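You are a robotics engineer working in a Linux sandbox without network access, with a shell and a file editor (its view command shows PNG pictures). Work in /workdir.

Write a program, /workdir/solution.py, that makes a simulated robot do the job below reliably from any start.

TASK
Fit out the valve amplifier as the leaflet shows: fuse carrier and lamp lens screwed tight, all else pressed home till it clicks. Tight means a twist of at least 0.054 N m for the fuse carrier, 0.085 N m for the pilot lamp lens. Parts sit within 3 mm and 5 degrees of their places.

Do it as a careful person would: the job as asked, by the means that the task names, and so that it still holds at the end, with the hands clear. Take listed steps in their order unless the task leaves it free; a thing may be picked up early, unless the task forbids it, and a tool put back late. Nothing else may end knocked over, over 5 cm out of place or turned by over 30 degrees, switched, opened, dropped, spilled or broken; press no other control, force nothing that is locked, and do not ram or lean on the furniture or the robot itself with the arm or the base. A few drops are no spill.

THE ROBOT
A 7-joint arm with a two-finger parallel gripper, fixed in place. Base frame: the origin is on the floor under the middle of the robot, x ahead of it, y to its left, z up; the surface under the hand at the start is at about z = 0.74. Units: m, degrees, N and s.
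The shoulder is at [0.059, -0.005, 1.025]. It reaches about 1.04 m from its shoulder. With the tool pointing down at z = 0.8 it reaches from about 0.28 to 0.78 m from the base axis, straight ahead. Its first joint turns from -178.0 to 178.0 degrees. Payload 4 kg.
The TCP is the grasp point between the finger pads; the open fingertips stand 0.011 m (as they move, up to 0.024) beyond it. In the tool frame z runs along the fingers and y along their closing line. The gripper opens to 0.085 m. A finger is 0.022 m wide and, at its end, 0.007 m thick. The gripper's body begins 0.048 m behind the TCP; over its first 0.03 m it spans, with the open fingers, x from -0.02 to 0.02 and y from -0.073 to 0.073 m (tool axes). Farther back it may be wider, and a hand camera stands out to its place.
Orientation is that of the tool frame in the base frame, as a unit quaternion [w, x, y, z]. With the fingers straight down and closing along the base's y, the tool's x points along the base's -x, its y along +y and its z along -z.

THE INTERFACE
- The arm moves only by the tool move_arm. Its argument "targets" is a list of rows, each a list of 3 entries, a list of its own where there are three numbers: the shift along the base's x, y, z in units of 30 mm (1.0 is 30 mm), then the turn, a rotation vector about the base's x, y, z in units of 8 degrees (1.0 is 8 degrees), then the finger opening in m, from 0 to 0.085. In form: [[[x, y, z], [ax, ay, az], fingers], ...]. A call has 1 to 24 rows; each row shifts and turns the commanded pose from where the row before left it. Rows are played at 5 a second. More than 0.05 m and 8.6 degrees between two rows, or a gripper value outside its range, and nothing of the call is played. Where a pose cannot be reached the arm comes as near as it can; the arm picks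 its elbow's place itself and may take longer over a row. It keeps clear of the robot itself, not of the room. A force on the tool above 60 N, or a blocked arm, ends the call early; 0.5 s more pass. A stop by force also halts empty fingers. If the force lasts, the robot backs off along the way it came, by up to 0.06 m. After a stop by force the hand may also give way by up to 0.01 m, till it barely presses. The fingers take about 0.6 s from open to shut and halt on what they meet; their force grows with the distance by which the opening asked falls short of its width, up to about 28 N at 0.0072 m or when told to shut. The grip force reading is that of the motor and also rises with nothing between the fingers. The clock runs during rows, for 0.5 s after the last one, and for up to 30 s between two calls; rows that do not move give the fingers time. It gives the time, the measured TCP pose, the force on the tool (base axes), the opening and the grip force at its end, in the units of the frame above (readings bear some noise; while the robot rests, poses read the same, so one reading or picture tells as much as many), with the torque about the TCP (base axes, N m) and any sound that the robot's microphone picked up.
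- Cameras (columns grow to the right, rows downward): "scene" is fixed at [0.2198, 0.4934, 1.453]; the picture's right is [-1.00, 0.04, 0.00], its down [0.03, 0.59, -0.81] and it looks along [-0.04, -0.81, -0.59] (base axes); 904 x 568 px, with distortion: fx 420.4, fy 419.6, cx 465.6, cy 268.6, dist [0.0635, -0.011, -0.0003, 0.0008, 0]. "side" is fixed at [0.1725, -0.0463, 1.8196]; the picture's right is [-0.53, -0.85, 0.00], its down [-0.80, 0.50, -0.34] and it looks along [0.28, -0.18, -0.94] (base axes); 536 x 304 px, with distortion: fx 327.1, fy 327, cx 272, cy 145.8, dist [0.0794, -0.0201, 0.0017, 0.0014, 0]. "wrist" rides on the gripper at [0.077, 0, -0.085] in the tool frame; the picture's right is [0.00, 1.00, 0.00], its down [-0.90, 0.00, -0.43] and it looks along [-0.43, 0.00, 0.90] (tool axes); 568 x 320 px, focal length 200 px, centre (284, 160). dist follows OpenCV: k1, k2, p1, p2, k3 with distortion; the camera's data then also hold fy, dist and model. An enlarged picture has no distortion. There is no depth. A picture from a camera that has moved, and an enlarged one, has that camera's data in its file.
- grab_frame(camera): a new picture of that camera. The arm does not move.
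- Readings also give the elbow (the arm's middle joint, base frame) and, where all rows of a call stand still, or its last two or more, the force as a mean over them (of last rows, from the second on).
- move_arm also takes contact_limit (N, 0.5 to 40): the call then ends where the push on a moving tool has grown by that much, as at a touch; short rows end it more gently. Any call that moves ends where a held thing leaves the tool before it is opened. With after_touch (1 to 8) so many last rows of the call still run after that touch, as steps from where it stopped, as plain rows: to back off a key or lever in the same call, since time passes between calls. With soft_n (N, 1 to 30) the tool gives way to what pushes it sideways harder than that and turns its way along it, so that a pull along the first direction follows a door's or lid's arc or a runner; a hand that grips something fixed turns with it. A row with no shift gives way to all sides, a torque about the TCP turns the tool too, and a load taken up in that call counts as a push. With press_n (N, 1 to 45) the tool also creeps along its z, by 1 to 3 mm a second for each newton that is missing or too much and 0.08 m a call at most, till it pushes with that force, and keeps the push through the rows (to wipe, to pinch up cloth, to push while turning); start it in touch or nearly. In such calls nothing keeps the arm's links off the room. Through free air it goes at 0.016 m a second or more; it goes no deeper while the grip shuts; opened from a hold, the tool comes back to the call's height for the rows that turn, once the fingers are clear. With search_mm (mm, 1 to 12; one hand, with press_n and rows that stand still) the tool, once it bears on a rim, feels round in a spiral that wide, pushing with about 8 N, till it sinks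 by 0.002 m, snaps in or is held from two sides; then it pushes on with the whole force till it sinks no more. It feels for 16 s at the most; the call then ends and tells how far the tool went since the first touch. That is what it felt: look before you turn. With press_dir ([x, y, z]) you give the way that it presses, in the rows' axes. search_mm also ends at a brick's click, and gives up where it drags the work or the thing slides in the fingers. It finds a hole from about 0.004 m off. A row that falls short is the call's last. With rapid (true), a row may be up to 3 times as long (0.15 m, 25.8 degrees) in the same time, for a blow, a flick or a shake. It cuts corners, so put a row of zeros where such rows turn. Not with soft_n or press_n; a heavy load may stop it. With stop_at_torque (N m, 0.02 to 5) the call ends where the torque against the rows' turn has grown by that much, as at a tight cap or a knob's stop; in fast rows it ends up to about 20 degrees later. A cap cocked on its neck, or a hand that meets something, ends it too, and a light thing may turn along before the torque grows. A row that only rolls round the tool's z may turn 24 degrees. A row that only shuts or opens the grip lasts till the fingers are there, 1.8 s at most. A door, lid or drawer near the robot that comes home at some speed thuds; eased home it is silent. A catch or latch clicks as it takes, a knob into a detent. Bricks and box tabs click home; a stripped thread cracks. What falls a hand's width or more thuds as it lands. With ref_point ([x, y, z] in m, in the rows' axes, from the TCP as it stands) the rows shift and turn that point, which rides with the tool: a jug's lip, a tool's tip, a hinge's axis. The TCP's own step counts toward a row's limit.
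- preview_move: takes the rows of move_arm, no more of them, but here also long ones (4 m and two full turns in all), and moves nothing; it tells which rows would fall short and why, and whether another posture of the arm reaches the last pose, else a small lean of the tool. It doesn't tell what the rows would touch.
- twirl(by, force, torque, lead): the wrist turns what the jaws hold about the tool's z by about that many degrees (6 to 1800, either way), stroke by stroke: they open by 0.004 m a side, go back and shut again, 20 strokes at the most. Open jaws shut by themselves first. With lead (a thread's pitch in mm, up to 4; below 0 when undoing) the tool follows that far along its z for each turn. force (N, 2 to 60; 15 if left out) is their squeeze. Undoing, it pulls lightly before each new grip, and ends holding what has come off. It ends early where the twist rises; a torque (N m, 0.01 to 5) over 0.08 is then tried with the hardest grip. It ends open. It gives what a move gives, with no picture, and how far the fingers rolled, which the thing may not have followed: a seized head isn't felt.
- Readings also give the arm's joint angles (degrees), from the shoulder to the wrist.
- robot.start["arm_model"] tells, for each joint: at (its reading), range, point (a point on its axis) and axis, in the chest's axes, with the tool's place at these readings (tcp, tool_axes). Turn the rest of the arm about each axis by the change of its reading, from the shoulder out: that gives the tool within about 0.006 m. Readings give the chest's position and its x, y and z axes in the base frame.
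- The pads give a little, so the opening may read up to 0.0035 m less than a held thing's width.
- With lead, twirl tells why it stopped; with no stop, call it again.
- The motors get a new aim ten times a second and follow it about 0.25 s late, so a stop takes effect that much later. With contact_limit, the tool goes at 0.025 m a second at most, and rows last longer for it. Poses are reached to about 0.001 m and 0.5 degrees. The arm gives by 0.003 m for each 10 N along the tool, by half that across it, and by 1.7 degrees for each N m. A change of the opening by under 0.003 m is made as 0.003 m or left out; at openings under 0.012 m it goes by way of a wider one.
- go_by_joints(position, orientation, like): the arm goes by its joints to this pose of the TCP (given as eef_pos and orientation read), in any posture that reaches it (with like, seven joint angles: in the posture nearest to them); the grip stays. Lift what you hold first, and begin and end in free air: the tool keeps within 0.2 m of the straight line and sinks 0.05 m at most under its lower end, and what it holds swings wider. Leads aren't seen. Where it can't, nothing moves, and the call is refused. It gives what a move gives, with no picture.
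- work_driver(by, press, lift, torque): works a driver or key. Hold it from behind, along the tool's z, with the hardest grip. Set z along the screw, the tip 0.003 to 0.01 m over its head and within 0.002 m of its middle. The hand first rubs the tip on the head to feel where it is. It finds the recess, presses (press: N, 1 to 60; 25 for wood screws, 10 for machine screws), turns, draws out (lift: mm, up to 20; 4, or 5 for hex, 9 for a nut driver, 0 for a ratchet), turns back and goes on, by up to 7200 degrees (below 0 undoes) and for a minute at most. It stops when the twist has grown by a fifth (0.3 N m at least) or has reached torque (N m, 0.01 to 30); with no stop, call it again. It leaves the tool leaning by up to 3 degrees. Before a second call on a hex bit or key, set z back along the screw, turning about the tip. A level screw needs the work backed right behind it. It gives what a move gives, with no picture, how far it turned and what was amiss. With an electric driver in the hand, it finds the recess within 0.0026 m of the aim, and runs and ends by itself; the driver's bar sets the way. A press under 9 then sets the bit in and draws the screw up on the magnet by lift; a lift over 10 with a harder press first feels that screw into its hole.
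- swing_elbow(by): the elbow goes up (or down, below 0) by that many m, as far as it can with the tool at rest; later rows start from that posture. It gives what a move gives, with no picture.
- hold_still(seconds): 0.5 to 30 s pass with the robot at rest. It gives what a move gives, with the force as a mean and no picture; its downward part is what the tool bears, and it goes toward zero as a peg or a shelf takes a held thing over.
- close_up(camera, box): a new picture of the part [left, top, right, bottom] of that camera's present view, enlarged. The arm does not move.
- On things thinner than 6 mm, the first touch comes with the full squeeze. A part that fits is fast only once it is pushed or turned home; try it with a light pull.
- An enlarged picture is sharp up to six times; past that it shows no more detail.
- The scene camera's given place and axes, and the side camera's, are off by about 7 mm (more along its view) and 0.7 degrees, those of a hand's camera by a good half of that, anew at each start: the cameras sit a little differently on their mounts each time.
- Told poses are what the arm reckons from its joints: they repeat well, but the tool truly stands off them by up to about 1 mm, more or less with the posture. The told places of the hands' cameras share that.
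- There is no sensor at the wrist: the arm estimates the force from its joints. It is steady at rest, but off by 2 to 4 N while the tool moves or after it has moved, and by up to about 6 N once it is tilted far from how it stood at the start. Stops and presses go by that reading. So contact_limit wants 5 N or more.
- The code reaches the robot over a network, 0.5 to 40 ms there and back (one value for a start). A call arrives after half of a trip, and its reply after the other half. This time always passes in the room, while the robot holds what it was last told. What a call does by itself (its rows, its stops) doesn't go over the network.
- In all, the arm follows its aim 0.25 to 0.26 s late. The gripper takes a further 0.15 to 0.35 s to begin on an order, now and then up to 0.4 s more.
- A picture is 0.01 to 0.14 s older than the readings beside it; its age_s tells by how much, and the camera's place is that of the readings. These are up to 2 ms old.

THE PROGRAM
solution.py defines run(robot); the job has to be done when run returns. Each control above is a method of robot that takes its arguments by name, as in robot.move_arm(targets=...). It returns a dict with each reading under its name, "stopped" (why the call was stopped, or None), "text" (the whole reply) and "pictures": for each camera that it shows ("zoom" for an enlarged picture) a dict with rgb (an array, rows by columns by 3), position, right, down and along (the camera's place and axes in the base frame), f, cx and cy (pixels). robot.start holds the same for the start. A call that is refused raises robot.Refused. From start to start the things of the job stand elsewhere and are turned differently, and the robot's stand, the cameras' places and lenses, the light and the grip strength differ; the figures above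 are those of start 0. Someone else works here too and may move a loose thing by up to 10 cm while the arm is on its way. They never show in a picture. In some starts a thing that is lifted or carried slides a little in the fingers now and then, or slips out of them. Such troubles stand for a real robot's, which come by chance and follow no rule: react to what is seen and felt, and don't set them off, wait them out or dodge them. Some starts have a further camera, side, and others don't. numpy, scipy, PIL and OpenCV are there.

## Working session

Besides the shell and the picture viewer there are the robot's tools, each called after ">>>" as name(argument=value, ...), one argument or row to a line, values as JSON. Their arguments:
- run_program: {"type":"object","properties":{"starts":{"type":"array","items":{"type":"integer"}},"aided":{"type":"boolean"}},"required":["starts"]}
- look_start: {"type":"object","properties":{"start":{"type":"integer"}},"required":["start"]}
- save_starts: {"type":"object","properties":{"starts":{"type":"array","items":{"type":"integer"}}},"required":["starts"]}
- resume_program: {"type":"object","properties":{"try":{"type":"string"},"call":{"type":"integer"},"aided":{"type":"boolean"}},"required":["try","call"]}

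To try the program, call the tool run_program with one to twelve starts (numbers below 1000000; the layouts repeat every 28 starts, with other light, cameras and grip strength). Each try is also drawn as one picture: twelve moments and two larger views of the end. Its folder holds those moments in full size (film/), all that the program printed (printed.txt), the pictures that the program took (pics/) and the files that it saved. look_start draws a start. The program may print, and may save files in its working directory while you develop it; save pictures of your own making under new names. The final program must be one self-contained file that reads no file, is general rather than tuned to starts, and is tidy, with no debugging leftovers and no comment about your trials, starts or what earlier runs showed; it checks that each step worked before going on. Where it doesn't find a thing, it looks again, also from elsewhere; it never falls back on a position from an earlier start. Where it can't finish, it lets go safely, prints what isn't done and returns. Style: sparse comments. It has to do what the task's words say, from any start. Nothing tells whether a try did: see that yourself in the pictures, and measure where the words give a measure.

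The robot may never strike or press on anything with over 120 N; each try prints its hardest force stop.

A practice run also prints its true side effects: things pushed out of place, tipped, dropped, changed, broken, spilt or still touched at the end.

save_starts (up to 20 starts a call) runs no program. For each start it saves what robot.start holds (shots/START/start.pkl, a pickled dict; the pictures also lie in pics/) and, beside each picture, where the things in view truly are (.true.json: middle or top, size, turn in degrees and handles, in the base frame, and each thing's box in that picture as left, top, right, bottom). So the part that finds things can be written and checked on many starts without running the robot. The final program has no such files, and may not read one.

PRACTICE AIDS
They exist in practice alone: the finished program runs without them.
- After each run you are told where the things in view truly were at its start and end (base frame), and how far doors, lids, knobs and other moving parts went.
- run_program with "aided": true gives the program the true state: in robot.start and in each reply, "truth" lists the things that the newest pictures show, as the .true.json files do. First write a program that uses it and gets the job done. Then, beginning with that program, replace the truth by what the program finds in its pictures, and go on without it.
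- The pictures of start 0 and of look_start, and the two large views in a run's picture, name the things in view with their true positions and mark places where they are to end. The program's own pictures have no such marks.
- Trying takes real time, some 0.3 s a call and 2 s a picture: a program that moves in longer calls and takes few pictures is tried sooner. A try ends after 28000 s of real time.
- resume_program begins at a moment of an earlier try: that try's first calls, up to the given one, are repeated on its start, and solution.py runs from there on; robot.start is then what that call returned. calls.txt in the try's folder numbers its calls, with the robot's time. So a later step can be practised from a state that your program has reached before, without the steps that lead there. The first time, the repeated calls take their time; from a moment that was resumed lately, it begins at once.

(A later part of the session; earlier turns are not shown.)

View /workdir/tmp/a.png

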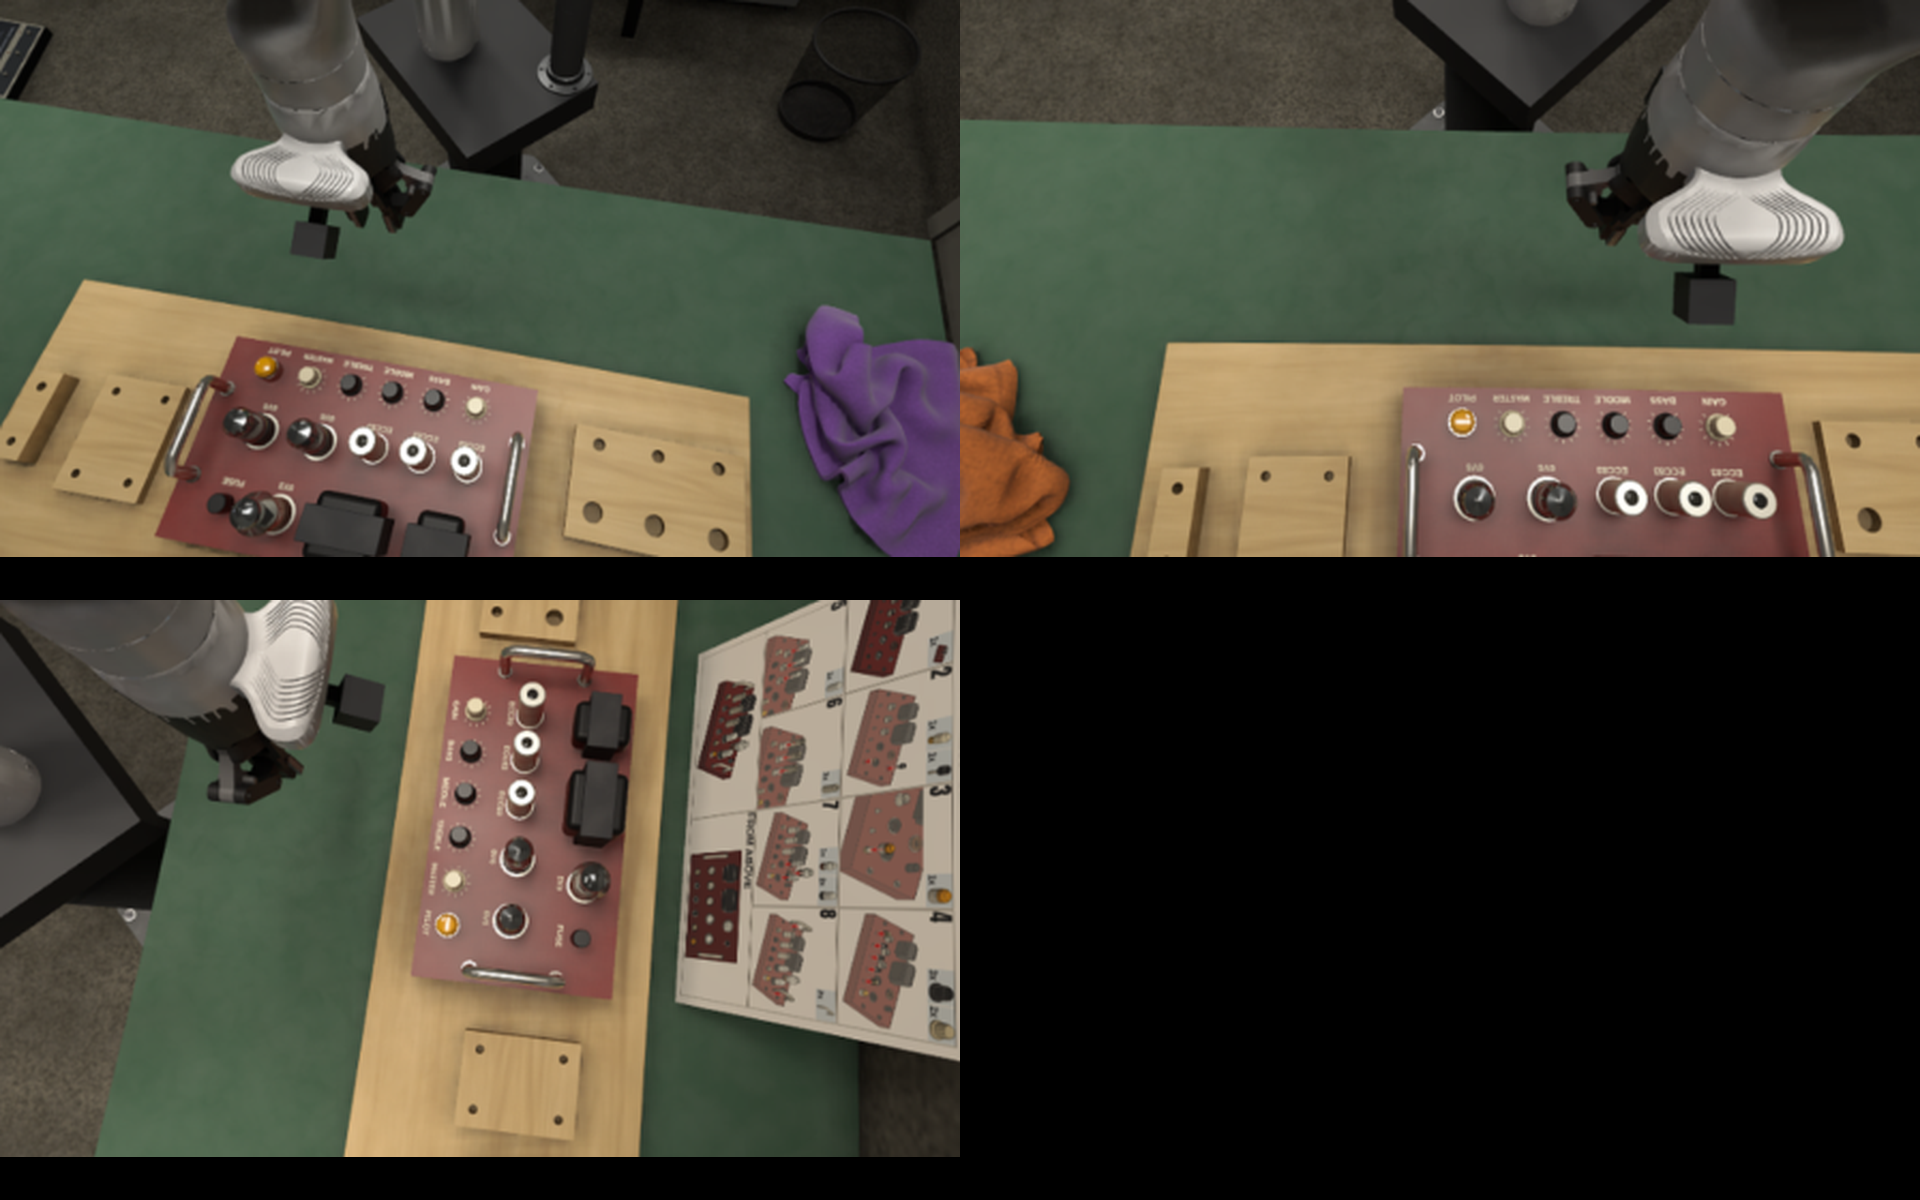

